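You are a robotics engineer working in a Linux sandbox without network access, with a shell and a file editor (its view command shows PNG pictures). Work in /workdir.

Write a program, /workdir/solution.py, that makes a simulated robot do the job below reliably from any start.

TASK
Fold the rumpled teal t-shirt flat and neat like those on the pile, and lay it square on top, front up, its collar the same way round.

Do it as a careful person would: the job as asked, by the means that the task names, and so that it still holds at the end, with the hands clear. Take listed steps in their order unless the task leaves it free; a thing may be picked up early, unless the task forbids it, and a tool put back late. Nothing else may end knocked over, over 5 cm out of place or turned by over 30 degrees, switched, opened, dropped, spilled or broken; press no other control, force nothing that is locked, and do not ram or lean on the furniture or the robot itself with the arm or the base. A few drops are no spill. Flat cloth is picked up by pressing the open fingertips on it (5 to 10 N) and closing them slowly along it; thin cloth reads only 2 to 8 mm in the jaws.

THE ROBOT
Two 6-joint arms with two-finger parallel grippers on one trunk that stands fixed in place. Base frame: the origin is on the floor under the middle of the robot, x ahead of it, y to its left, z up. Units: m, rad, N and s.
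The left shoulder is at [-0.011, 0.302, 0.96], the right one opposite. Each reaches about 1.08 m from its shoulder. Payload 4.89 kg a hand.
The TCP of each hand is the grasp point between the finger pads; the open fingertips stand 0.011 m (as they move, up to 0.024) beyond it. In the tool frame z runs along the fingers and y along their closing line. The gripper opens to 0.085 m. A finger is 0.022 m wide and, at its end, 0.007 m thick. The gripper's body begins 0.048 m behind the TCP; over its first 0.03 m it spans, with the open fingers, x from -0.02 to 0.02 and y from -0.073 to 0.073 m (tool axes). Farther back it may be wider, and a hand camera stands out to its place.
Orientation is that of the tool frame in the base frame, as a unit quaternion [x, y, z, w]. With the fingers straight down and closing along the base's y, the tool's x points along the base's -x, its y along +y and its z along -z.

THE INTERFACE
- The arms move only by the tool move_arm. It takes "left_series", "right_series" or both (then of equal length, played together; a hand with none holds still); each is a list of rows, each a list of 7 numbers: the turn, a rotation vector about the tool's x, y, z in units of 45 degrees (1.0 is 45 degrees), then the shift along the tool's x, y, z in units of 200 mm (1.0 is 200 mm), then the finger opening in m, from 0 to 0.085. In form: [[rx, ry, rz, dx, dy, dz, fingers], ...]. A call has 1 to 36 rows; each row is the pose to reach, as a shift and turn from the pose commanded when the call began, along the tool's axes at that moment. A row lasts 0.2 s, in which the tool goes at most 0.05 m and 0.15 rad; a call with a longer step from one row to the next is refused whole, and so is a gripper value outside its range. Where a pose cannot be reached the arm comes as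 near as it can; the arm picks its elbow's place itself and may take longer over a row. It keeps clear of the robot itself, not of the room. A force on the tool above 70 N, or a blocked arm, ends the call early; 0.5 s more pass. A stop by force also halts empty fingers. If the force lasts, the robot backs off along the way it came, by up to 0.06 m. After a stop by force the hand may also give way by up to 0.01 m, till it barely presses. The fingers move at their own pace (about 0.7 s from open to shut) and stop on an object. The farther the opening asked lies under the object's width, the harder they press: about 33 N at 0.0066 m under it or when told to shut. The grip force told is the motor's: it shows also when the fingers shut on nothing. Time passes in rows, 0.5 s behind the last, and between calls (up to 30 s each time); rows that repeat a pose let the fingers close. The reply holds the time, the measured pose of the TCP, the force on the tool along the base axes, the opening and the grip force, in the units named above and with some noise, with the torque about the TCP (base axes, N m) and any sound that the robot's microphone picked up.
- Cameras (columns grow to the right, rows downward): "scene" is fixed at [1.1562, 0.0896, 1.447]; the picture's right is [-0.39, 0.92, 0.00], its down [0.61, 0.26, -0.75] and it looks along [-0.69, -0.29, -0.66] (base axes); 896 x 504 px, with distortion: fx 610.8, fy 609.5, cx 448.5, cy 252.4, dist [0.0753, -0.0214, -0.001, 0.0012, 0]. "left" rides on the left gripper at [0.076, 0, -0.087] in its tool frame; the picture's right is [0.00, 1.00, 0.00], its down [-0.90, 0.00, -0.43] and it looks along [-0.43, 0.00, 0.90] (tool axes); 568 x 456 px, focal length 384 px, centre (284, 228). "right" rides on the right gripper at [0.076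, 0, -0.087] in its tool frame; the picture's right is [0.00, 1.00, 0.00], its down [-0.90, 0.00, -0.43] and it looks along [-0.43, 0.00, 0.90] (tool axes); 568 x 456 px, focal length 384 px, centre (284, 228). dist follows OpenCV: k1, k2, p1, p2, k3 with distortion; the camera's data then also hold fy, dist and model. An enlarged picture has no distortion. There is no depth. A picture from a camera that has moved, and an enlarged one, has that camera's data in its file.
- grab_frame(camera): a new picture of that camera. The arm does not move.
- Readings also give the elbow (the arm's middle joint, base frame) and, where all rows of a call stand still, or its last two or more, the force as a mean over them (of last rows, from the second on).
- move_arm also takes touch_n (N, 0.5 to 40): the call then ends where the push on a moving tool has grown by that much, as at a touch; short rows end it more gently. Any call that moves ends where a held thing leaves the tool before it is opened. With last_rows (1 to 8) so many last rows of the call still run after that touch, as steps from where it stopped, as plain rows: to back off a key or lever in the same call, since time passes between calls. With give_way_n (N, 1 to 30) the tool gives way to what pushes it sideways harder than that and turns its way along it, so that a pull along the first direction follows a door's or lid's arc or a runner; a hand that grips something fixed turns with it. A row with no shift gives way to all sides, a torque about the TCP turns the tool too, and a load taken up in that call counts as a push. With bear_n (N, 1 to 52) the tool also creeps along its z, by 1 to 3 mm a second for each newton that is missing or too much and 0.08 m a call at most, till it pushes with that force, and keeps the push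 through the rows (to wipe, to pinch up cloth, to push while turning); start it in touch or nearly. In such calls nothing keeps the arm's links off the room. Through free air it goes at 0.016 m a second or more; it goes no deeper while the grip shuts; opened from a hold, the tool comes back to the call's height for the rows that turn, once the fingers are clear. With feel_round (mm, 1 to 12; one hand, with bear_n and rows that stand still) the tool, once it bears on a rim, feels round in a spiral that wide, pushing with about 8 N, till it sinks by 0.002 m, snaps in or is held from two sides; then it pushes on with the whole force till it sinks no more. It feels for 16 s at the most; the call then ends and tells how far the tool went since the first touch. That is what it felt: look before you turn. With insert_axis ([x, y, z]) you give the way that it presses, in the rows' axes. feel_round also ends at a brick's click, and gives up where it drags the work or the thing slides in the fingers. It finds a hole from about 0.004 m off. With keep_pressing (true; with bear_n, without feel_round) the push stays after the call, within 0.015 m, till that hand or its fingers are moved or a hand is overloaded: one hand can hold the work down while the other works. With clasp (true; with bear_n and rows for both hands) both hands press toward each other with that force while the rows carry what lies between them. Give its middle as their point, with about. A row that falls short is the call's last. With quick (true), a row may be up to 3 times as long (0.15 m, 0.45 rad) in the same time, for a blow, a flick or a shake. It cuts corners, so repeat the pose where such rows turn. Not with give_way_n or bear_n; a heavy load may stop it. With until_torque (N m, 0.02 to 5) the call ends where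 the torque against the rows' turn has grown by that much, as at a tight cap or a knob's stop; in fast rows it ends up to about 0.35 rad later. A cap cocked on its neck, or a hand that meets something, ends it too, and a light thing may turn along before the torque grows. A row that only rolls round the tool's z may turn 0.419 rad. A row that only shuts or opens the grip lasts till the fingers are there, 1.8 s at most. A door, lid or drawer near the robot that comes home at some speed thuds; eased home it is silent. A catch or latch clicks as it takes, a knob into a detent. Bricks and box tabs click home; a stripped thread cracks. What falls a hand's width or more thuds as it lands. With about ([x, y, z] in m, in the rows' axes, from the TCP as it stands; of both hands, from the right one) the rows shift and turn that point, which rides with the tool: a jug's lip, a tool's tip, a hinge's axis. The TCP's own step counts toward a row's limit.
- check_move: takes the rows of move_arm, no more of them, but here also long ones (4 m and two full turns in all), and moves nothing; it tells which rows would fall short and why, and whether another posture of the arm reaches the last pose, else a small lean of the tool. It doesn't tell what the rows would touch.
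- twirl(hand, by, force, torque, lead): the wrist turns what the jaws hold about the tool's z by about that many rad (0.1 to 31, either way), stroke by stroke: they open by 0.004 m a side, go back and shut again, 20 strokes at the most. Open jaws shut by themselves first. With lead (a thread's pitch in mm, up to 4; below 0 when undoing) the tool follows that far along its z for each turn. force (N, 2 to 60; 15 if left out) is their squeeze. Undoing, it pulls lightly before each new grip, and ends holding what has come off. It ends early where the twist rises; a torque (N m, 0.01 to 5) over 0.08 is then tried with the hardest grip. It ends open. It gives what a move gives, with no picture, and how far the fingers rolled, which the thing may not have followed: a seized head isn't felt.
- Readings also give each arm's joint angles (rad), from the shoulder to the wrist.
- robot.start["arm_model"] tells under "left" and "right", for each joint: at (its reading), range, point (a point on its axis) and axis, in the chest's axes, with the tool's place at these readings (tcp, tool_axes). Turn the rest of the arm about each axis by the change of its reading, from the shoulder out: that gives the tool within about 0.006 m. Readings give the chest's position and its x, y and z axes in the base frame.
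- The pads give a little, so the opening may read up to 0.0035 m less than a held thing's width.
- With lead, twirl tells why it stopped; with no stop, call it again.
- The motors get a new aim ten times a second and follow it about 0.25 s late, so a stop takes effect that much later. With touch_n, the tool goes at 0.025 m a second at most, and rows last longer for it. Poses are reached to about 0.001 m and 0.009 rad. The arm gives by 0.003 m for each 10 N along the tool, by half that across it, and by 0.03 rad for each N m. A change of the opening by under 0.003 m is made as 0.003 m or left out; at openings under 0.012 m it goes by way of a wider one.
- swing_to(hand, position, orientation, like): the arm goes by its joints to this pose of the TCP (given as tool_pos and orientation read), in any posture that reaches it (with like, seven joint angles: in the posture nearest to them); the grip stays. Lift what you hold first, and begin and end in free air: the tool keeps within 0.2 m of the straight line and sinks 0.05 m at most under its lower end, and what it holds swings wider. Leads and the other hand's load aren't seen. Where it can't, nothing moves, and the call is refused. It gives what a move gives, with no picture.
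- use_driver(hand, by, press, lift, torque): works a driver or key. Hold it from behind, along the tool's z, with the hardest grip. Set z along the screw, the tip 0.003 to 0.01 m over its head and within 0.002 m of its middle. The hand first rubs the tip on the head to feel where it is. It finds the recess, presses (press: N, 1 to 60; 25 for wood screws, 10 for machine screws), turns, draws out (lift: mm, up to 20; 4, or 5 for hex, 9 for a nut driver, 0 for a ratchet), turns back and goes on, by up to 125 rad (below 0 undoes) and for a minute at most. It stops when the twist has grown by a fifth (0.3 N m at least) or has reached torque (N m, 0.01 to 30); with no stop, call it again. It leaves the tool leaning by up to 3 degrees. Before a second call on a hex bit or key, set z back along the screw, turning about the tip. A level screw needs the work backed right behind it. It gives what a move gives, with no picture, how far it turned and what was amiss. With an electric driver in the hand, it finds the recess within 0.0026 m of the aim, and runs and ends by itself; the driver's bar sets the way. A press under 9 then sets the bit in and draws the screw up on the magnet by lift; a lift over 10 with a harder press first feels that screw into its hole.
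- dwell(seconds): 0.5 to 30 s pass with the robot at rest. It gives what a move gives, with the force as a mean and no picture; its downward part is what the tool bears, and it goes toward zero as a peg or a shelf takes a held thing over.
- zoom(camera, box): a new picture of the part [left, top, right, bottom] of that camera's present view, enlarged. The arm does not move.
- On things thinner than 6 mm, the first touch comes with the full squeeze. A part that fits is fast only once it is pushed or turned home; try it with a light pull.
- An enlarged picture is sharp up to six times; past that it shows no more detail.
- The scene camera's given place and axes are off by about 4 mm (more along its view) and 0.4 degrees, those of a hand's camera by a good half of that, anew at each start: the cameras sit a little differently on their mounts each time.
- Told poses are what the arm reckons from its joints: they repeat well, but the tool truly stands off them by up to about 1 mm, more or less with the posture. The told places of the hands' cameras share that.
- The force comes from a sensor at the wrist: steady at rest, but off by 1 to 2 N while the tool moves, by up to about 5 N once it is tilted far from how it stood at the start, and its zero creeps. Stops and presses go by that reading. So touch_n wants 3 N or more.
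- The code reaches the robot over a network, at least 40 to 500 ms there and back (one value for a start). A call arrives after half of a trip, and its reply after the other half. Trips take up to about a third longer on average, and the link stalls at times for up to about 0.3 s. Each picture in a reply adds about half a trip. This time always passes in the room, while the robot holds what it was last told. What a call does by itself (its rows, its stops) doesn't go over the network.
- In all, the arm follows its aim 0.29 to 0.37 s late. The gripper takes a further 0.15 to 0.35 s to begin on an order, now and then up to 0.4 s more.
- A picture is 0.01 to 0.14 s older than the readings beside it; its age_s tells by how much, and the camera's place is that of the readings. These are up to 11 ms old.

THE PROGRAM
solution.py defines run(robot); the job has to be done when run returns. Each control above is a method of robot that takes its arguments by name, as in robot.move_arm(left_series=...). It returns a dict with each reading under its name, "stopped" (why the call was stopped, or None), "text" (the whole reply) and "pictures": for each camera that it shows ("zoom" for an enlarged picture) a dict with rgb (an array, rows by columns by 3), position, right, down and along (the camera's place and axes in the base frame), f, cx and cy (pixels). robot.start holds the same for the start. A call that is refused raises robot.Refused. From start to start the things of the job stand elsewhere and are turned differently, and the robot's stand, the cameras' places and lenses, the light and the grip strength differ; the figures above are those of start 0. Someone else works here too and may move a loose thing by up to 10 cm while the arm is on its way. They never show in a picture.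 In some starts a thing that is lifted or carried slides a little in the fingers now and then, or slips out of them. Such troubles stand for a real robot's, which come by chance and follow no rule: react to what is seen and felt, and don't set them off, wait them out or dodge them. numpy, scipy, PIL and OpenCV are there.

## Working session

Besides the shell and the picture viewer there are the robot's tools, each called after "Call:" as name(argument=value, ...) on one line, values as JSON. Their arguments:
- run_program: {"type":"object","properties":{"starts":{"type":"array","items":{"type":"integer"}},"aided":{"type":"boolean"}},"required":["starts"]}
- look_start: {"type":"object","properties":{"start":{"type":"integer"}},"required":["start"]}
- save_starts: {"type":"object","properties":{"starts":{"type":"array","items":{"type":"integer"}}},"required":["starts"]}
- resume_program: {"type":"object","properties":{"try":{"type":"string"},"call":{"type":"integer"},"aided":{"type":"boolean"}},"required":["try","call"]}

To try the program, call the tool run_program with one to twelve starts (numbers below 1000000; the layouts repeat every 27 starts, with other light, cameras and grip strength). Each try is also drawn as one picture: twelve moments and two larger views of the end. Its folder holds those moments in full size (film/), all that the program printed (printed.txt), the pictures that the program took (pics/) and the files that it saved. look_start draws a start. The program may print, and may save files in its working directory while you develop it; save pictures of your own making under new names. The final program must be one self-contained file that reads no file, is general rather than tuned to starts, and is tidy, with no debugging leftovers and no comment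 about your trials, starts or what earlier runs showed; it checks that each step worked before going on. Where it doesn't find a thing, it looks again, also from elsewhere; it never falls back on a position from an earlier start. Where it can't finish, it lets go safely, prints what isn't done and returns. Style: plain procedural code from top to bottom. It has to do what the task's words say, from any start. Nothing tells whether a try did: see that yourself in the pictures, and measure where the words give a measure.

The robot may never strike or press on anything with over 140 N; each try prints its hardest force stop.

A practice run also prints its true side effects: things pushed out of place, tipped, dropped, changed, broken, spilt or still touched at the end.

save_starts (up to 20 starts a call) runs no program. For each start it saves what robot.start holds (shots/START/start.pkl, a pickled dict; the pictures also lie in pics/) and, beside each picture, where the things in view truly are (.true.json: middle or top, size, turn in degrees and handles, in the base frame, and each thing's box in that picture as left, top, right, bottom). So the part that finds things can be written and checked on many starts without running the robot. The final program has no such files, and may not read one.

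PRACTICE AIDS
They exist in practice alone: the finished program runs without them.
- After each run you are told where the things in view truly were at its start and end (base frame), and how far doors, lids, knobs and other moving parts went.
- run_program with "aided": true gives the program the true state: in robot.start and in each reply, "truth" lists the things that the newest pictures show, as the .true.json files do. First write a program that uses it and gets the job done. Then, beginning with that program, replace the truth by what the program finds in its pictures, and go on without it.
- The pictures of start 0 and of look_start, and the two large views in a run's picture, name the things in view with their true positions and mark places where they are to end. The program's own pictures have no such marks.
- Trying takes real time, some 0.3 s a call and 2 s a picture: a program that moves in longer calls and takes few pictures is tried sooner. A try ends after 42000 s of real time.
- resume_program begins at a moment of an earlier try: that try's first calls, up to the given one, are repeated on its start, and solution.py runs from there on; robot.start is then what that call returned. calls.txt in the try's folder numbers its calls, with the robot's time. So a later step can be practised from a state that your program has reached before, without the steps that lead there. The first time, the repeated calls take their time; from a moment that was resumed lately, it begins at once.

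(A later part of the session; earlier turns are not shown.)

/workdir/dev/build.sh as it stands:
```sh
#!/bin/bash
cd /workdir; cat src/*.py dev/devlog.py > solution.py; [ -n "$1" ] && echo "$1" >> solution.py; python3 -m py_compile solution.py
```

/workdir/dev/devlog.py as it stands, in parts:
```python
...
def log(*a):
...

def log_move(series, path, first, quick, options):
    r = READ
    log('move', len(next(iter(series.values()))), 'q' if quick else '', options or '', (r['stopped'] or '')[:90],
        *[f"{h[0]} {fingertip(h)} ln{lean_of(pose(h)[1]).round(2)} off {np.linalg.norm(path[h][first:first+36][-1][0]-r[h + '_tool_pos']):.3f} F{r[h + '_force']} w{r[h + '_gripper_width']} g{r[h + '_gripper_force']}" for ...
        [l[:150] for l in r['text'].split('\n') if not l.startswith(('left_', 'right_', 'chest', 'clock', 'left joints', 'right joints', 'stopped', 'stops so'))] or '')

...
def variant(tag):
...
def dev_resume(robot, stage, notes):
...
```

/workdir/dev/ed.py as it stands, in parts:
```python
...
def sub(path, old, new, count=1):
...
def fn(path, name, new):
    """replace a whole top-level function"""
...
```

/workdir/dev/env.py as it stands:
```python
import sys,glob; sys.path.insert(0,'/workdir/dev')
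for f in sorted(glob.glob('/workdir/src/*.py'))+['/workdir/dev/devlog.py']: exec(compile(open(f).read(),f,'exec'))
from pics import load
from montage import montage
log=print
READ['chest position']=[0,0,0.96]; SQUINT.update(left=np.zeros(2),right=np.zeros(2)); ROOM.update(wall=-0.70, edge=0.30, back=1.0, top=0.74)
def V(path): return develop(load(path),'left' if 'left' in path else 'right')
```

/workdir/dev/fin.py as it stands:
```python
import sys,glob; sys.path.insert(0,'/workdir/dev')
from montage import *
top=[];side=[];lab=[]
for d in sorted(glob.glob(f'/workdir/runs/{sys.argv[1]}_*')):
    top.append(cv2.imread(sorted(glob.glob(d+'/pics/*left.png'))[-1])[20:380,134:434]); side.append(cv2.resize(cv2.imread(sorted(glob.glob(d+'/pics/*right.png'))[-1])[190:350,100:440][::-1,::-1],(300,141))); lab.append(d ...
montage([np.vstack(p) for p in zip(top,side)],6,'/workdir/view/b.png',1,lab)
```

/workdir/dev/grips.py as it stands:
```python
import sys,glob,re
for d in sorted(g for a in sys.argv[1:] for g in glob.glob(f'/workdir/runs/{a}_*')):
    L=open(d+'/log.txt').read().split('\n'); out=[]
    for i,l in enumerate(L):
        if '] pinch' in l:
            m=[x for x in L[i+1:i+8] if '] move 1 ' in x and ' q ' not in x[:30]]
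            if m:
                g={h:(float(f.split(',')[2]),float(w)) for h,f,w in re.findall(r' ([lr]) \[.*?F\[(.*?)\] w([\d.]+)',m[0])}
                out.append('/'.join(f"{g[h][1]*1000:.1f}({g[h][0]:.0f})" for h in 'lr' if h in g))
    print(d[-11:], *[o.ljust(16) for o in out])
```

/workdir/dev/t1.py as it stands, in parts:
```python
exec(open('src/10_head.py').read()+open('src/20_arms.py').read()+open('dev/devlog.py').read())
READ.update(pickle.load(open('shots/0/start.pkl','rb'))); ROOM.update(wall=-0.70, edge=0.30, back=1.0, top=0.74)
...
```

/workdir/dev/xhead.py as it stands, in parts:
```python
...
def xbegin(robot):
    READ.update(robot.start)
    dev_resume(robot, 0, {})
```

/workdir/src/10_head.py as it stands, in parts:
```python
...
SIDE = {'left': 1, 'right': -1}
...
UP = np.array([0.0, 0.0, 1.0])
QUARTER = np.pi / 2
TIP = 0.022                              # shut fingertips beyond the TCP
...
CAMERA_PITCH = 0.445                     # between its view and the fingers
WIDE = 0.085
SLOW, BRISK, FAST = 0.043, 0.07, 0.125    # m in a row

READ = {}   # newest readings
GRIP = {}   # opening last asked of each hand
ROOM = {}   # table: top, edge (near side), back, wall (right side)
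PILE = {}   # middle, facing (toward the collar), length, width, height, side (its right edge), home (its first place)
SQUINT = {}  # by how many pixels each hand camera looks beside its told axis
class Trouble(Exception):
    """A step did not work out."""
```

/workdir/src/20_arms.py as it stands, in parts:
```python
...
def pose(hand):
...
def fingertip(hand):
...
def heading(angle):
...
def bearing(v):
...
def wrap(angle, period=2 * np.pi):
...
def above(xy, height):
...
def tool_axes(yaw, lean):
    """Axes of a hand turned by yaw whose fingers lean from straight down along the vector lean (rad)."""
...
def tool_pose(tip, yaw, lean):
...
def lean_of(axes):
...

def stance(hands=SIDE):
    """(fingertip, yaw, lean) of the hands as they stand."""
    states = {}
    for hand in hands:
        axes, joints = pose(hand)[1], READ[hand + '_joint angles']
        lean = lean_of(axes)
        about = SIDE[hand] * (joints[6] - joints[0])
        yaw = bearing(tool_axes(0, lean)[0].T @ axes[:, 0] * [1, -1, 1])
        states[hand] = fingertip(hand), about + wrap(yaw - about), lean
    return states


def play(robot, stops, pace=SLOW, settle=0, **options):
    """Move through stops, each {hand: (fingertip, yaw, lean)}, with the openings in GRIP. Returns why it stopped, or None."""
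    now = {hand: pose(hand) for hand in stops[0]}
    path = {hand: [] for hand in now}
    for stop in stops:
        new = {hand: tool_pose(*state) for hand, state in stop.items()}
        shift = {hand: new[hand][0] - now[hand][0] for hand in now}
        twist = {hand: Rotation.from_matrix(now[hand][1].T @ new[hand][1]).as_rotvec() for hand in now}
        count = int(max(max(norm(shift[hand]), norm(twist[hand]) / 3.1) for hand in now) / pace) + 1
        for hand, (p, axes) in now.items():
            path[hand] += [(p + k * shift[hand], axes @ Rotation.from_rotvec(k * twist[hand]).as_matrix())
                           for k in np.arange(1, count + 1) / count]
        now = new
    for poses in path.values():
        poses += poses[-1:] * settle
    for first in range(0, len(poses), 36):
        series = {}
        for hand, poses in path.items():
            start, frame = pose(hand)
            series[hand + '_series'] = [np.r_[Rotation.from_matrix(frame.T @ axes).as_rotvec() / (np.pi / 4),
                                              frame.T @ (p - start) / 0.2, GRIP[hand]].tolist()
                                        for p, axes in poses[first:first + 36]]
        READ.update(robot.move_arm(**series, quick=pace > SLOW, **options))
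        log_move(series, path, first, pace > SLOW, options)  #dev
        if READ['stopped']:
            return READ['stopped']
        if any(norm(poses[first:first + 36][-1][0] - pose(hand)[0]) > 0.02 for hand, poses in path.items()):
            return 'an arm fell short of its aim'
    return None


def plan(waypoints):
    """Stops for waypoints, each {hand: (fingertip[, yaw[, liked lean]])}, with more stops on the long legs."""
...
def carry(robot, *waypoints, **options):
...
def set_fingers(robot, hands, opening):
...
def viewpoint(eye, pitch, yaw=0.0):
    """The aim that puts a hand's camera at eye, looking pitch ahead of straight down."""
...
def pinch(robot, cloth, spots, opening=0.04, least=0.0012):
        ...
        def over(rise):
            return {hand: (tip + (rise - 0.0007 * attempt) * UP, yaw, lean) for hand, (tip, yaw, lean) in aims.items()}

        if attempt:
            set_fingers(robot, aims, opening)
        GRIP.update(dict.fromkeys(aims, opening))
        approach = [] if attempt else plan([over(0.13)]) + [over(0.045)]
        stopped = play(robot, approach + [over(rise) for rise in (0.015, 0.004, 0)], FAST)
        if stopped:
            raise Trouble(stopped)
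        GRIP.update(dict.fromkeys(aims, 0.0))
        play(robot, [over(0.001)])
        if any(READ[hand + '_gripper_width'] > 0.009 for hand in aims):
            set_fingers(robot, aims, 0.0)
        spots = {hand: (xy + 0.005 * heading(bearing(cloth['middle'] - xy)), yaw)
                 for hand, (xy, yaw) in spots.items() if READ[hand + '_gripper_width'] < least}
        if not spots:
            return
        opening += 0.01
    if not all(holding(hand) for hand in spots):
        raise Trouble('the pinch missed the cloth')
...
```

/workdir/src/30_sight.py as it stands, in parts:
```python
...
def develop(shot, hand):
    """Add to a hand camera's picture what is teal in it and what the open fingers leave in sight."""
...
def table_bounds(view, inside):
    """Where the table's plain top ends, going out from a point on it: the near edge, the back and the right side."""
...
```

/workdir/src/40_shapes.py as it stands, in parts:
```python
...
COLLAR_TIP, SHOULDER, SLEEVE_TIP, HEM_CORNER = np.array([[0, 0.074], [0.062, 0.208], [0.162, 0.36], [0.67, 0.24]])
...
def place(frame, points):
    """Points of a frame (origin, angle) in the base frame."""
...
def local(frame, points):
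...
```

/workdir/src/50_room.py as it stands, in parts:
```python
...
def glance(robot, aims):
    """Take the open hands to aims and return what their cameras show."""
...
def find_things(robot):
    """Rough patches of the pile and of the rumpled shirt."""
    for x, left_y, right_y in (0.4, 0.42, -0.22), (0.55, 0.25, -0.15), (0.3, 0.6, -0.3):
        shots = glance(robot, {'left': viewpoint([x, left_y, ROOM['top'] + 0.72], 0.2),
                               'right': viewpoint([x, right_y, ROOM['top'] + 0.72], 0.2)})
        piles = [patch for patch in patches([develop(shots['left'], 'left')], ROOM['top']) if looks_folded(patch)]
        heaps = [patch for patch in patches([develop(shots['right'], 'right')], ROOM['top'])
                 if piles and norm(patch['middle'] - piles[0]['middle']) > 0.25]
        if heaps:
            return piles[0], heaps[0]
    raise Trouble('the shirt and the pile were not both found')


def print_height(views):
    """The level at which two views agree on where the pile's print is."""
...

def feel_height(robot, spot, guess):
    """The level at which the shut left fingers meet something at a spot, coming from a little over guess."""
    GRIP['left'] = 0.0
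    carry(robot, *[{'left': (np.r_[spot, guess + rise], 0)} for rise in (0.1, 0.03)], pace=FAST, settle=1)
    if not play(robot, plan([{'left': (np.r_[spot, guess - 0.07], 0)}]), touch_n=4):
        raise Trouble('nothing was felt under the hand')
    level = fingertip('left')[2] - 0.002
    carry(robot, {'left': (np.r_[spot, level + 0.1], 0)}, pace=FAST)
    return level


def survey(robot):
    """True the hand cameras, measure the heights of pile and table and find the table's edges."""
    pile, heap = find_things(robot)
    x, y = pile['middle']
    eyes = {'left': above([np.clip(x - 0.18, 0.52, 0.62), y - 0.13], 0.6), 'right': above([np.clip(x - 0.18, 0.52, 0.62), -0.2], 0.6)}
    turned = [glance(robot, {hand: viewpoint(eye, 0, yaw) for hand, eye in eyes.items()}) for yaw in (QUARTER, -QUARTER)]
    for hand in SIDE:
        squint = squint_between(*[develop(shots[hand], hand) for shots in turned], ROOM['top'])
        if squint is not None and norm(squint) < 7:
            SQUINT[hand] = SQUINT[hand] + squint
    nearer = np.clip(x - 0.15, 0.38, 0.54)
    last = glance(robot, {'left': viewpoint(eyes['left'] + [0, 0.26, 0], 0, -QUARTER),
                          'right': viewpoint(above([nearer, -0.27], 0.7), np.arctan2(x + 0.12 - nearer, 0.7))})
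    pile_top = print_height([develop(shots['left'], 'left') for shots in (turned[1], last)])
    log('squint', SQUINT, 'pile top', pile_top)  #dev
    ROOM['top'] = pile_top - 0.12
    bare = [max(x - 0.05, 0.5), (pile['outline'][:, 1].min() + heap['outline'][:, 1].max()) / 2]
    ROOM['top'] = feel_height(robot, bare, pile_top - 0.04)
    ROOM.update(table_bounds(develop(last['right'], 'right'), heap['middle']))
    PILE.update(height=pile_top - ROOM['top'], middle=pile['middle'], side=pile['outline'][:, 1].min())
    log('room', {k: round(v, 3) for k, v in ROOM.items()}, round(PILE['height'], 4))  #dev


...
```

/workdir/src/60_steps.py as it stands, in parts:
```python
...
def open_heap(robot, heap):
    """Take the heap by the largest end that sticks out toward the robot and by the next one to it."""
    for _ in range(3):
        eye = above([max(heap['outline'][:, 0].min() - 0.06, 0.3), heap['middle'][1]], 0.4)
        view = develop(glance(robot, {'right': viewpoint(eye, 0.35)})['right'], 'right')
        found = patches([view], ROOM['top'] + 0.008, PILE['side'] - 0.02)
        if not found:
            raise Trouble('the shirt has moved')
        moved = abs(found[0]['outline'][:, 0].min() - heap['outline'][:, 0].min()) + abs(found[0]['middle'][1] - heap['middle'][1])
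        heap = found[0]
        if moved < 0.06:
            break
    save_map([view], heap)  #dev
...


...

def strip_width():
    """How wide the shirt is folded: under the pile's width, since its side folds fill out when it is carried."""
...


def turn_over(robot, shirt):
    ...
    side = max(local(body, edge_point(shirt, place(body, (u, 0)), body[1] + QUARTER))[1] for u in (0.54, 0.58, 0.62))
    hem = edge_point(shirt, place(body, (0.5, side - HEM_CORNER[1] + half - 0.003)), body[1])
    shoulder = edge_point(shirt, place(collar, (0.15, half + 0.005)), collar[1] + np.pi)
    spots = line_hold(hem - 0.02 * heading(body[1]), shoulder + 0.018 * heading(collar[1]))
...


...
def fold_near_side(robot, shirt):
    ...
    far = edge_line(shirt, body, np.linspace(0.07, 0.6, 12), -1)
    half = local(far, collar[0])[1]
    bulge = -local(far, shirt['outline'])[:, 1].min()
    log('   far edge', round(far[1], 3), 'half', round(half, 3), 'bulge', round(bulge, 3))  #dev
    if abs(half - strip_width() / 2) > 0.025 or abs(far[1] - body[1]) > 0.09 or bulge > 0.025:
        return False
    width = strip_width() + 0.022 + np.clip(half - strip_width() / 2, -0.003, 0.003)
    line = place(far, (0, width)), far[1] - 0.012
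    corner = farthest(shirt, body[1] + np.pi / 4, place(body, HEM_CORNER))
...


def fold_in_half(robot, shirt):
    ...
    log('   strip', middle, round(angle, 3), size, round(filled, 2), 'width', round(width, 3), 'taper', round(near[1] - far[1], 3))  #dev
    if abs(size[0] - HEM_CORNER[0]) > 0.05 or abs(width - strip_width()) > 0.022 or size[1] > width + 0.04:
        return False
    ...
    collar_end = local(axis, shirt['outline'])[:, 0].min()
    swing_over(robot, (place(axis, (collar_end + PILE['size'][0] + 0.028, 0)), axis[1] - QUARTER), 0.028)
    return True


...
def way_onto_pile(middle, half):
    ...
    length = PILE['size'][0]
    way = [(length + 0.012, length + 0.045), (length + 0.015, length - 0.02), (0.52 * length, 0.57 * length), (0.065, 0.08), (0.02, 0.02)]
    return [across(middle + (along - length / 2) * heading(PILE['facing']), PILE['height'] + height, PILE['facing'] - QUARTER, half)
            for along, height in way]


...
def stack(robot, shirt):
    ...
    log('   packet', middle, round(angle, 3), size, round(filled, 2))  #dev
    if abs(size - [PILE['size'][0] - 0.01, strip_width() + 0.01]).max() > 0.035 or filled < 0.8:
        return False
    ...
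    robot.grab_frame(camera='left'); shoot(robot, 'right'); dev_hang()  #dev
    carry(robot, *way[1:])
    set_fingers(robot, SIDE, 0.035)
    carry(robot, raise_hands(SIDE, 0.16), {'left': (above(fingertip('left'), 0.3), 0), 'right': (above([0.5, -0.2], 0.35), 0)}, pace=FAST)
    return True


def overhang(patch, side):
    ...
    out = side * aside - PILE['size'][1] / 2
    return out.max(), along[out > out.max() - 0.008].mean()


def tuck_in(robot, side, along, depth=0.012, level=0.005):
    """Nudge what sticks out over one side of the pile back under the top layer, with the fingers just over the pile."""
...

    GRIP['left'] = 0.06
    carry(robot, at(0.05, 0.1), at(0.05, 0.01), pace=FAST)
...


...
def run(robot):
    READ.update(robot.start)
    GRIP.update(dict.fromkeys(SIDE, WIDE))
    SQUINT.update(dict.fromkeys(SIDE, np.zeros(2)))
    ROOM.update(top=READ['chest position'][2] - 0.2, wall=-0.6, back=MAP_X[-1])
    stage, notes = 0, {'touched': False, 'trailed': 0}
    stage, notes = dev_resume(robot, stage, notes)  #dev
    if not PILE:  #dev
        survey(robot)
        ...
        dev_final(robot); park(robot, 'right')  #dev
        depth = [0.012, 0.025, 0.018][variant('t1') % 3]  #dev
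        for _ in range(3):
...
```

View /workdir/view/a.png

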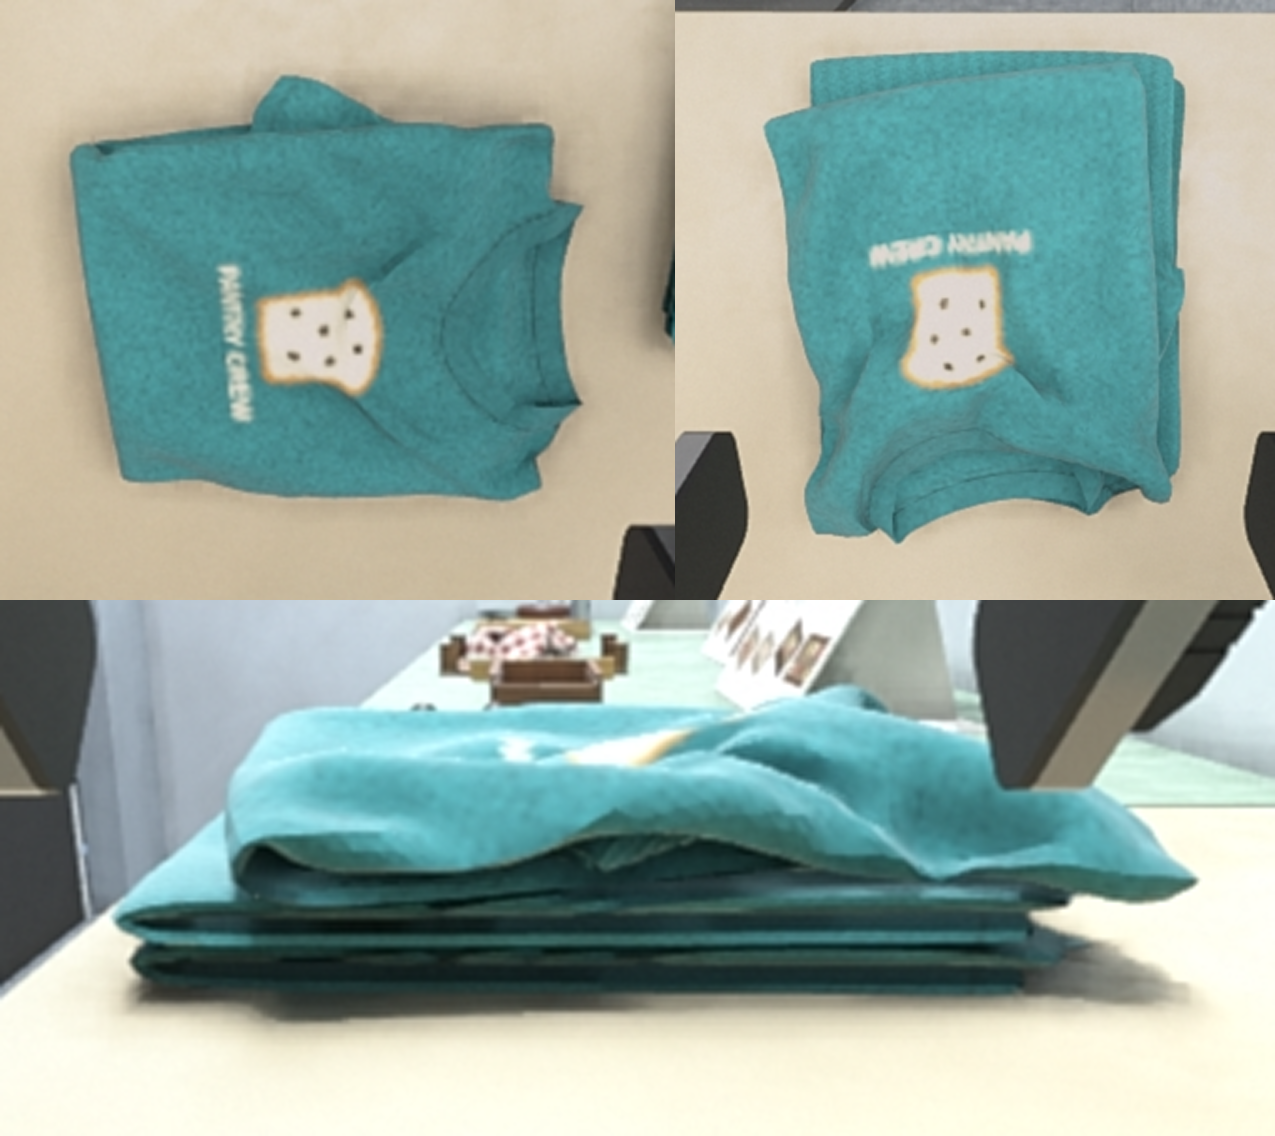

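```bash
cd /workdir; cat > /tmp/e3.py <<'EOF'
exec(open('dev/ed.py').read())
sub('10_head.py', "GRIP = {}   # opening last asked of each hand\n", "AIMED = {}  # pose last asked of each hand\nGRIP = {}   # opening last asked of each hand\n")
fn('20_arms.py', 'play', '''
def play(robot, stops, pace=SLOW, settle=0, **options):
    """Move through stops, each {hand: (fingertip, yaw, lean)}, with the openings in GRIP. Returns why it stopped, or None."""
    now, rows = {hand: AIMED[hand] for hand in stops[0]}, []
    for stop in stops:
        new = {hand: tool_pose(*state) for hand, state in stop.items()}
        shift = {hand: new[hand][0] - now[hand][0] for hand in now}
        twist = {hand: Rotation.from_matrix(now[hand][1].T @ new[hand][1]).as_rotvec() for hand in now}
        count = int(max(max(norm(shift[hand]), norm(twist[hand]) / 3.1) for hand in now) / pace) + 1
        rows += [{hand: (p + k * shift[hand], axes @ Rotation.from_rotvec(k * twist[hand]).as_matrix())
                  for hand, (p, axes) in now.items()} for k in np.arange(1, count + 1) / count]
        now = new
    rows += rows[-1:] * settle
    while rows:
        part, rows = rows[:36], rows[36:]
        series = {}
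        for hand in now:
            start, frame = AIMED[hand]
            series[hand + '_series'] = [np.r_[Rotation.from_matrix(frame.T @ row[hand][1]).as_rotvec() / (np.pi / 4),
                                              frame.T @ (row[hand][0] - start) / 0.2, GRIP[hand]].tolist() for row in part]
        READ.update(robot.move_arm(**series, quick=pace > SLOW, **options))
        AIMED.update(part[-1])
        log_move(series, now, pace > SLOW, options)  #dev
        short = [hand for hand in now if norm(AIMED[hand][0] - pose(hand)[0]) > 0.02]
        AIMED.update({hand: pose(hand) for hand in now if READ['stopped'] or hand in short or hand + ' hand out of reach' in READ['text']})
        if READ['stopped'] or short:
            return READ['stopped'] or 'an arm fell short of its aim'
    return None
''')
fn('20_arms.py', 'stance', '''
def stance(hands=SIDE):
    """(fingertip, yaw, lean) of the hands as they were last aimed."""
    states = {}
    for hand in hands:
        (p, axes), joints = AIMED[hand], READ[hand + '_joint angles']
        lean = lean_of(axes)
        about = SIDE[hand] * (joints[6] - joints[0])
        yaw = bearing(tool_axes(0, lean)[0].T @ axes[:, 0] * [1, -1, 1])
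        states[hand] = p + TIP * axes[:, 2], about + wrap(yaw - about), lean
    return states
''')
sub('dev/devlog.py', "off {np.linalg.norm(path[h][first:first+36][-1][0]-r[h + '_tool_pos']):.3f}", "off{np.rint(1000*(r[h + '_tool_pos']-AIMED[h][0])).astype(int)}{1000*Rotation.from_matrix(AIMED[h][1].T@pose(h)[1]).magnitude():.0f}")
sub('dev/devlog.py', "(r['stopped'] or '')[:90]", "(r['stopped'] or '')[:300]")
sub('60_steps.py', "    GRIP.update(dict.fromkeys(SIDE, WIDE))\n    SQUINT", "    AIMED.update({hand: pose(hand) for hand in SIDE})\n    GRIP.update(dict.fromkeys(SIDE, WIDE))\n    SQUINT")
sub('dev/xhead.py', "    dev_resume(robot, 0, {})", "    AIMED.update({hand: pose(hand) for hand in SIDE})\n    dev_resume(robot, 0, {})")
# pinch with evened force
sub('20_arms.py', "(tip + (rise - 0.0007 * attempt) * UP, yaw, lean)", "(tip + rise * UP, yaw, lean)")
sub('20_arms.py', """        play(robot, [over(0.001)])
""", """        ease = {hand: np.clip(GIVE * (READ[hand + '_force'][2] - 6 - 2 * attempt), -0.002, 0.006) for hand in aims}
        play(robot, [{hand: over(ease[hand])[hand] for hand in aims}])
""")
sub('10_head.py', "WIDE = 0.085\n", "GIVE = 0.0003                            # of the arm, in m for each N\nWIDE = 0.085\n")
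# survey
sub('50_room.py', """    nearer = np.clip(x - 0.15, 0.38, 0.54)
    last = glance(robot, {'left': viewpoint(eyes['left'] + [0, 0.26, 0], 0, -QUARTER),
                          'right': viewpoint(above([nearer, -0.27], 0.7), np.arctan2(x + 0.12 - nearer, 0.7))})
    pile_top = print_height([develop(shots['left'], 'left') for shots in (turned[1], last)])
    log('squint', SQUINT, 'pile top', pile_top)  #dev
    ROOM['top'] = pile_top - 0.12
    bare = [max(x - 0.05, 0.5), (pile['outline'][:, 1].min() + heap['outline'][:, 1].max()) / 2]
    ROOM['top'] = feel_height(robot, bare, pile_top - 0.04)
    ROOM.update(table_bounds(develop(last['right'], 'right'), heap['middle']))
""", """    seen_top = print_height([develop(shots['left'], 'left') for shots in (first, turned[1])])
    log('squint', SQUINT, 'pile top', seen_top)  #dev

    nearer = np.clip(x - 0.15, 0.38, 0.54)
    overview = glance(robot, {'left': (above([x, y], 0.25), 0),
                              'right': viewpoint(above([nearer, -0.27], 0.7), np.arctan2(x + 0.12 - nearer, 0.7))})['right']
    ROOM['top'] = seen_top - 0.12
    pile_top = feel_height(robot, [x, y], seen_top + 0.027)
    bare = [max(x - 0.05, 0.5), (pile['outline'][:, 1].min() + heap['outline'][:, 1].max()) / 2]
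    ROOM['top'] = feel_height(robot, bare, pile_top - 0.015)
    ROOM.update(table_bounds(develop(overview, 'right'), heap['middle']))
""")
sub('50_room.py', "    pile, heap = find_things(robot)", "    pile, heap, first = find_things(robot)")
sub('50_room.py', "return piles[0], heaps[0]", "return piles[0], heaps[0], shots")
sub('50_room.py', '''"""Rough patches of the pile and of the rumpled shirt."""''', '''"""Rough patches of the pile and of the rumpled shirt, and the pictures in which they were found."""''')
fn('50_room.py', 'feel_height', '''
def feel_height(robot, spot, start):
    """The level at which the shut left fingers meet something at a spot, creeping down from the level start."""
    GRIP['left'] = 0.0
    carry(robot, *[{'left': (np.r_[spot, start + rise], 0)} for rise in (0.08, 0.015, 0)], pace=FAST, settle=1)
    if not play(robot, plan([{'left': (np.r_[spot, start - 0.08], 0)}]), 0.0025, touch_n=3.5):
        raise Trouble('nothing was felt under the hand')
    level = fingertip('left')[2] - 0.002
    carry(robot, {'left': (np.r_[spot, level + 0.1], 0)}, pace=FAST)
    return level
''')
# taper
sub('60_steps.py', "def strip_width():", "TAPER = 0.02\n\n\ndef strip_width():")
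sub('60_steps.py', "side - HEM_CORNER[1] + half - 0.003)", "side - HEM_CORNER[1] + half - 0.003 - 0.31 * TAPER)")
sub('60_steps.py', "(0.15, half + 0.005)", "(0.15, half + 0.005 + 0.31 * TAPER)")
sub('60_steps.py', "half = local(far, collar[0])[1]", "half = local(far, collar[0])[1] - 0.35 * TAPER")
sub('60_steps.py', "line = place(far, (0, width)), far[1] - 0.012", "line = place(far, (0, width + 0.7 * TAPER)), far[1] - 0.012 - 2 * TAPER")
sub('60_steps.py', "abs(far[1] - body[1]) > 0.09", "abs(far[1] - body[1] - TAPER) > 0.09")
sub('60_steps.py', "size[1] > width + 0.04", "size[1] > width + 0.04 + 0.7 * TAPER")
sub('60_steps.py', "PILE['size'][0] + 0.028, 0)), axis[1] - QUARTER), 0.028)", "PILE['size'][0] + 0.022, 0)), axis[1] - QUARTER), 0.022, stroke=0.04)")
sub('60_steps.py', "abs(size - [PILE['size'][0] - 0.01, strip_width() + 0.01]).max() > 0.035 or filled < 0.8", "abs(size - [PILE['size'][0] - 0.01, strip_width() + 0.01 + 0.5 * TAPER]).max() > 0.04 or filled < 0.76")
sub('60_steps.py', """    carry(robot, *way[1:])
    set_fingers(robot, SIDE, 0.035)
""", """    carry(robot, *way[1:-1])
    set_fingers(robot, SIDE, 0.035)
    carry(robot, way[-1])
""")
sub('60_steps.py', """    way = [(length + 0.012, length + 0.045), (length + 0.015, length - 0.02), (0.52 * length, 0.57 * length), (0.065, 0.08), (0.02, 0.02)]
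    return [across(middle + (along - length / 2) * heading(PILE['facing']), PILE['height'] + height, PILE['facing'] - QUARTER, half)
            for along, height in way]
""", """    way = [(length + 0.012, length + 0.045, 0), (length + 0.015, length - 0.02, 0), (0.52 * length, 0.57 * length, 0.2),
           (0.065, 0.08, 0.4), (0.022, 0.022, 0.5), (-0.015, 0.028, 0.5)]
    return [across(middle + (along - length / 2) * heading(PILE['facing']), PILE['height'] + height, PILE['facing'] - QUARTER, half, tilt)
            for along, height, tilt in way]
""")
fn('60_steps.py', 'across', '''
def across(spot, height, angle, half, tilt=0.0):
    """Both hands, turned by angle, at half to either side of a spot: the right one lies toward angle."""
    return {hand: (above(spot - side * half * heading(angle), height), angle, tilt * heading(angle + QUARTER)) for hand, side in SIDE.items()}
''')
sub('60_steps.py', "    stage, notes = 0, {'touched': False, 'trailed': 0}\n", "    stage, notes = 0, {'touched': False, 'trailed': 0}\n    globals()['TAPER'] = [0.02, 0.04][variant('t2') % 2]  #dev\n")
sub('60_steps.py', "depth = [0.012, 0.025, 0.018][variant('t1') % 3]  #dev", "depth = 0.022  #dev")
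sub('60_steps.py', "along[out > out.max() - 0.008].mean()", "along[out > out.max() - 0.004].mean()")
sub('60_steps.py', "for _ in range(3):\n            bulges", "for _ in range(2):\n            bulges")
sub('60_steps.py', "GRIP['left'] = 0.06", "GRIP['left'] = 0.045")
sub('60_steps.py', "level=0.005", "level=0.007")
EOF
python3 /tmp/e3.py && dev/build.sh && grep -n "def pinch(" -A40 src/20_arms.py
```

```text
217:def pinch(robot, cloth, spots, opening=0.04, least=0.0012):
218-    """Press the open fingertips on a patch of cloth at spots {hand: (xy, yaw)} and shut them.
219-
220-    A hand that then holds less than least opens again and tries deeper in the cloth.
221-    """
222-    for attempt in range(3):
223-        aims, fault = pinch_aims(spots)
224-        log('pinch', *[np.r_[s[0], s[1], aims[h][1]] for h, s in spots.items()], round(fault, 3))  #dev
225-        if fault > 0.02:
226-            raise Trouble('the cloth lies out of reach')
227-
228-        def over(rise):
229-            return {hand: (tip + rise * UP, yaw, lean) for hand, (tip, yaw, lean) in aims.items()}
230-
231-        if attempt:
232-            set_fingers(robot, aims, opening)
233-        GRIP.update(dict.fromkeys(aims, opening))
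234-        approach = [] if attempt else plan([over(0.13)]) + [over(0.045)]
235-        stopped = play(robot, approach + [over(rise) for rise in (0.015, 0.004, 0)], FAST)
236-        if stopped:
237-            raise Trouble(stopped)
238-        GRIP.update(dict.fromkeys(aims, 0.0))
239-        ease = {hand: np.clip(GIVE * (READ[hand + '_force'][2] - 6 - 2 * attempt), -0.002, 0.006) for hand in aims}
240-        play(robot, [{hand: over(ease[hand])[hand] for hand in aims}])
241-        if any(READ[hand + '_gripper_width'] > 0.009 for hand in aims):
242-            set_fingers(robot, aims, 0.0)
243-        spots = {hand: (xy + 0.005 * heading(bearing(cloth['middle'] - xy)), yaw)
244-                 for hand, (xy, yaw) in spots.items() if READ[hand + '_gripper_width'] < least}
245-        if not spots:
246-            return
247-        opening += 0.01
248-    if not all(holding(hand) for hand in spots):
249-        raise Trouble('the pinch missed the cloth')
250-
251-
252-def holding(hand):
253-    return GRIP[hand] == 0 and READ[hand + '_gripper_width'] > 0.0008
254-
```

Call:
run_program(starts=[7,10,2,0,9,4], aided=true)

```text
start 7: the program crashed; ended at 2 s after 1 calls; force stops 0; side effects: none; picture: runs/033_start7/film.png
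truly, at the start (base frame, m): rumpled teal t-shirt middle [0.403, -0.271, 0.783], its own corners (two of the hem, then the upper outer ends) [[0.284, -0.215, 0.745], [0.43, -0.27, 0.747], [0.273, -0.34, 0.742], [0.352, -0.183, 0.741]], the middle of its top edge [0.516, -0.357, 0.746], 14% lying open
truly, at the end (base frame, m): rumpled teal t-shirt middle [0.403, -0.271, 0.783], its own corners (two of the hem, then the upper outer ends) [[0.284, -0.215, 0.745], [0.43, -0.27, 0.747], [0.273, -0.34, 0.742], [0.352, -0.183, 0.741]], the middle of its top edge [0.516, -0.357, 0.746], 14% lying open
Traceback (most recent call last):
  File "solution.py", line 976, in run
    survey(robot)
    ~~~~~~^^^^^^^
  File "solution.py", line 564, in survey
    pile, heap, first = find_things(robot)
                        ~~~~~~~~~~~^^^^^^^
  File "solution.py", line 527, in find_things
    shots = glance(robot, {'left': viewpoint([x, left_y, ROOM['top'] + 0.72], 0.2),
  File "solution.py", line 515, in glance
    carry(robot, *([raise_hands(aims, 0.13)] if low else []), aims, pace=FAST, settle=1)
    ~~~~~^^^^^^^^^^^^^^^^^^^^^^^^^^^^^^^^^^^^^^^^^^^^^^^^^^^^^^^^^^^^^^^^^^^^^^^^^^^^^^^
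  File "solution.py", line 202, in carry
    stopped = play(robot, plan(waypoints), **options)
  File "solution.py", line 176, in play
    log_move(series, now, pace > SLOW, options)  #dev
    ~~~~~~~~^^^^^^^^^^^^^^^^^^^^^^^^^^^^^^^^^^^
TypeError: log_move() missing 1 required positional argument: 'options'

start 10: the program crashed; ended at 3 s after 1 calls; force stops 0; side effects: none; picture: runs/033_start10/film.png
truly, at the start (base frame, m): rumpled teal t-shirt middle [0.716, -0.304, 0.783], its own corners (two of the hem, then the upper outer ends) [[0.584, -0.313, 0.745], [0.739, -0.289, 0.747], [0.636, -0.427, 0.742], [0.628, -0.251, 0.741]], the middle of its top edge [0.857, -0.324, 0.746], 14% lying open
truly, at the end (base frame, m): rumpled teal t-shirt middle [0.716, -0.304, 0.783], its own corners (two of the hem, then the upper outer ends) [[0.584, -0.313, 0.745], [0.739, -0.289, 0.747], [0.636, -0.427, 0.742], [0.628, -0.251, 0.741]], the middle of its top edge [0.857, -0.324, 0.746], 14% lying open
Traceback (most recent call last):
  File "solution.py", line 976, in run
    survey(robot)
    ~~~~~~^^^^^^^
  File "solution.py", line 564, in survey
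    pile, heap, first = find_things(robot)
                        ~~~~~~~~~~~^^^^^^^
  File "solution.py", line 527, in find_things
    shots = glance(robot, {'left': viewpoint([x, left_y, ROOM['top'] + 0.72], 0.2),
  File "solution.py", line 515, in glance
    carry(robot, *([raise_hands(aims, 0.13)] if low else []), aims, pace=FAST, settle=1)
    ~~~~~^^^^^^^^^^^^^^^^^^^^^^^^^^^^^^^^^^^^^^^^^^^^^^^^^^^^^^^^^^^^^^^^^^^^^^^^^^^^^^^
  File "solution.py", line 202, in carry
    stopped = play(robot, plan(waypoints), **options)
  File "solution.py", line 176, in play
    log_move(series, now, pace > SLOW, options)  #dev
    ~~~~~~~~^^^^^^^^^^^^^^^^^^^^^^^^^^^^^^^^^^^
TypeError: log_move() missing 1 required positional argument: 'options'

start 2: the program crashed; ended at 2 s after 1 calls; force stops 0; side effects: none; picture: runs/033_start2/film.png
truly, at the start (base frame, m): rumpled teal t-shirt middle [0.654, -0.162, 0.783], its own corners (two of the hem, then the upper outer ends) [[0.523, -0.179, 0.745], [0.676, -0.146, 0.747], [0.582, -0.289, 0.742], [0.563, -0.115, 0.741]], the middle of its top edge [0.796, -0.173, 0.746], 14% lying open
truly, at the end (base frame, m): rumpled teal t-shirt middle [0.654, -0.162, 0.783], its own corners (two of the hem, then the upper outer ends) [[0.523, -0.179, 0.745], [0.676, -0.146, 0.747], [0.582, -0.289, 0.742], [0.563, -0.115, 0.741]], the middle of its top edge [0.796, -0.173, 0.746], 14% lying open
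Traceback (most recent call last):
  File "solution.py", line 976, in run
    survey(robot)
    ~~~~~~^^^^^^^
  File "solution.py", line 564, in survey
    pile, heap, first = find_things(robot)
                        ~~~~~~~~~~~^^^^^^^
  File "solution.py", line 527, in find_things
    shots = glance(robot, {'left': viewpoint([x, left_y, ROOM['top'] + 0.72], 0.2),
  File "solution.py", line 515, in glance
    carry(robot, *([raise_hands(aims, 0.13)] if low else []), aims, pace=FAST, settle=1)
    ~~~~~^^^^^^^^^^^^^^^^^^^^^^^^^^^^^^^^^^^^^^^^^^^^^^^^^^^^^^^^^^^^^^^^^^^^^^^^^^^^^^^
  File "solution.py", line 202, in carry
    stopped = play(robot, plan(waypoints), **options)
  File "solution.py", line 176, in play
    log_move(series, now, pace > SLOW, options)  #dev
    ~~~~~~~~^^^^^^^^^^^^^^^^^^^^^^^^^^^^^^^^^^^
TypeError: log_move() missing 1 required positional argument: 'options'

start 0: the program crashed; ended at 2 s after 1 calls; force stops 0; side effects: none; picture: runs/033_start0/film.png
truly, at the start (base frame, m): rumpled teal t-shirt middle [0.845, -0.211, 0.783], its own corners (two of the hem, then the upper outer ends) [[0.723, -0.163, 0.745], [0.872, -0.208, 0.747], [0.72, -0.288, 0.742], [0.789, -0.126, 0.741]], the middle of its top edge [0.964, -0.29, 0.746], 14% lying open
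truly, at the end (base frame, m): rumpled teal t-shirt middle [0.845, -0.211, 0.783], its own corners (two of the hem, then the upper outer ends) [[0.723, -0.163, 0.745], [0.872, -0.208, 0.747], [0.72, -0.288, 0.742], [0.789, -0.126, 0.741]], the middle of its top edge [0.964, -0.29, 0.746], 14% lying open
Traceback (most recent call last):
  File "solution.py", line 976, in run
    survey(robot)
    ~~~~~~^^^^^^^
  File "solution.py", line 564, in survey
    pile, heap, first = find_things(robot)
                        ~~~~~~~~~~~^^^^^^^
  File "solution.py", line 527, in find_things
    shots = glance(robot, {'left': viewpoint([x, left_y, ROOM['top'] + 0.72], 0.2),
  File "solution.py", line 515, in glance
    carry(robot, *([raise_hands(aims, 0.13)] if low else []), aims, pace=FAST, settle=1)
    ~~~~~^^^^^^^^^^^^^^^^^^^^^^^^^^^^^^^^^^^^^^^^^^^^^^^^^^^^^^^^^^^^^^^^^^^^^^^^^^^^^^^
  File "solution.py", line 202, in carry
    stopped = play(robot, plan(waypoints), **options)
  File "solution.py", line 176, in play
    log_move(series, now, pace > SLOW, options)  #dev
    ~~~~~~~~^^^^^^^^^^^^^^^^^^^^^^^^^^^^^^^^^^^
TypeError: log_move() missing 1 required positional argument: 'options'

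start 9: the program crashed; ended at 2 s after 1 calls; force stops 0; side effects: none; picture: runs/033_start9/film.png
truly, at the start (base frame, m): rumpled teal t-shirt middle [0.541, -0.276, 0.783], its own corners (two of the hem, then the upper outer ends) [[0.414, -0.24, 0.745], [0.568, -0.271, 0.747], [0.424, -0.365, 0.742], [0.477, -0.197, 0.741]], the middle of its top edge [0.667, -0.343, 0.746], 14% lying open
truly, at the end (base frame, m): rumpled teal t-shirt middle [0.541, -0.276, 0.783], its own corners (two of the hem, then the upper outer ends) [[0.414, -0.24, 0.745], [0.568, -0.271, 0.747], [0.424, -0.365, 0.742], [0.477, -0.197, 0.741]], the middle of its top edge [0.667, -0.343, 0.746], 14% lying open
Traceback (most recent call last):
  File "solution.py", line 976, in run
    survey(robot)
    ~~~~~~^^^^^^^
  File "solution.py", line 564, in survey
    pile, heap, first = find_things(robot)
                        ~~~~~~~~~~~^^^^^^^
  File "solution.py", line 527, in find_things
    shots = glance(robot, {'left': viewpoint([x, left_y, ROOM['top'] + 0.72], 0.2),
  File "solution.py", line 515, in glance
    carry(robot, *([raise_hands(aims, 0.13)] if low else []), aims, pace=FAST, settle=1)
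    ~~~~~^^^^^^^^^^^^^^^^^^^^^^^^^^^^^^^^^^^^^^^^^^^^^^^^^^^^^^^^^^^^^^^^^^^^^^^^^^^^^^^
  File "solution.py", line 202, in carry
    stopped = play(robot, plan(waypoints), **options)
  File "solution.py", line 176, in play
    log_move(series, now, pace > SLOW, options)  #dev
    ~~~~~~~~^^^^^^^^^^^^^^^^^^^^^^^^^^^^^^^^^^^
TypeError: log_move() missing 1 required positional argument: 'options'

start 4: the program crashed; ended at 2 s after 1 calls; force stops 0; side effects: none; picture: runs/033_start4/film.png
truly, at the start (base frame, m): rumpled teal t-shirt middle [0.655, -0.273, 0.783], its own corners (two of the hem, then the upper outer ends) [[0.524, -0.257, 0.745], [0.681, -0.264, 0.747], [0.553, -0.379, 0.742], [0.579, -0.204, 0.741]], the middle of its top edge [0.79, -0.32, 0.746], 14% lying open
truly, at the end (base frame, m): rumpled teal t-shirt middle [0.655, -0.273, 0.783], its own corners (two of the hem, then the upper outer ends) [[0.524, -0.257, 0.745], [0.681, -0.264, 0.747], [0.553, -0.379, 0.742], [0.579, -0.204, 0.741]], the middle of its top edge [0.79, -0.32, 0.746], 14% lying open
Traceback (most recent call last):
  File "solution.py", line 976, in run
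    survey(robot)
    ~~~~~~^^^^^^^
  File "solution.py", line 564, in survey
    pile, heap, first = find_things(robot)
                        ~~~~~~~~~~~^^^^^^^
  File "solution.py", line 527, in find_things
    shots = glance(robot, {'left': viewpoint([x, left_y, ROOM['top'] + 0.72], 0.2),
  File "solution.py", line 515, in glance
    carry(robot, *([raise_hands(aims, 0.13)] if low else []), aims, pace=FAST, settle=1)
    ~~~~~^^^^^^^^^^^^^^^^^^^^^^^^^^^^^^^^^^^^^^^^^^^^^^^^^^^^^^^^^^^^^^^^^^^^^^^^^^^^^^^
  File "solution.py", line 202, in carry
    stopped = play(robot, plan(waypoints), **options)
  File "solution.py", line 176, in play
    log_move(series, now, pace > SLOW, options)  #dev
    ~~~~~~~~^^^^^^^^^^^^^^^^^^^^^^^^^^^^^^^^^^^
TypeError: log_move() missing 1 required positional argument: 'options'
```

```bash
cd /workdir; dev/sum 033 'variant|SHORT|TROUB|MISF|strain|room|far edge|strip|packet|shift|stacked|back \[|bulges|tucked|hang'; python3 dev/grips.py 033; python3 dev/fin.py 033
```

```text
--- 033_start0
0.0] variant 0 1799010316.496573
--- 033_start10
0.0] variant 2 1799010317.0235813
--- 033_start2
0.0] variant 3 1799010317.5969052
--- 033_start4
0.0] variant 1 1799010316.5857575
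--- 033_start7
0.0] variant 4 1799010317.641129
--- 033_start9
0.0] variant 5 1799010317.7986557
/033_start0
033_start10
/033_start2
/033_start4
/033_start7
/033_start9
```

View /workdir/view/b.png

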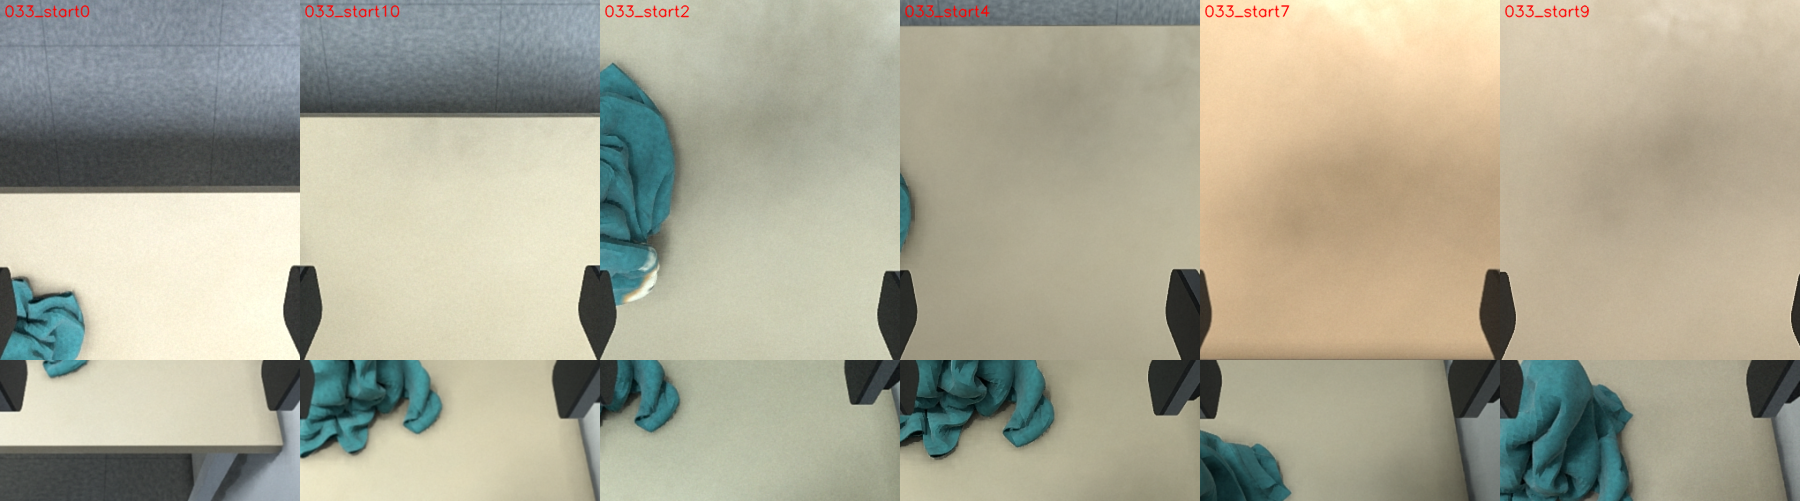

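```bash
cd /workdir; sed -i 's/def log_move(series, path, first, quick, options)/def log_move(series, path, quick, options)/' dev/devlog.py; dev/build.sh; python3 -m pyflakes solution.py 2>&1 | head; cat dev/fake.py
```

```text
python3.13: No module named pyflakes
# dry run for crashes: a kinematic fake robot which renders flat teal shapes
exec(open('/workdir/dev/env.py').read())
import pickle
start=pickle.load(open('shots/3/start.pkl','rb'))
print({k:(v if k not in('pictures','arm_model','text') else '...') for k,v in start.items()})
print(start['pictures']['left'].keys())
```

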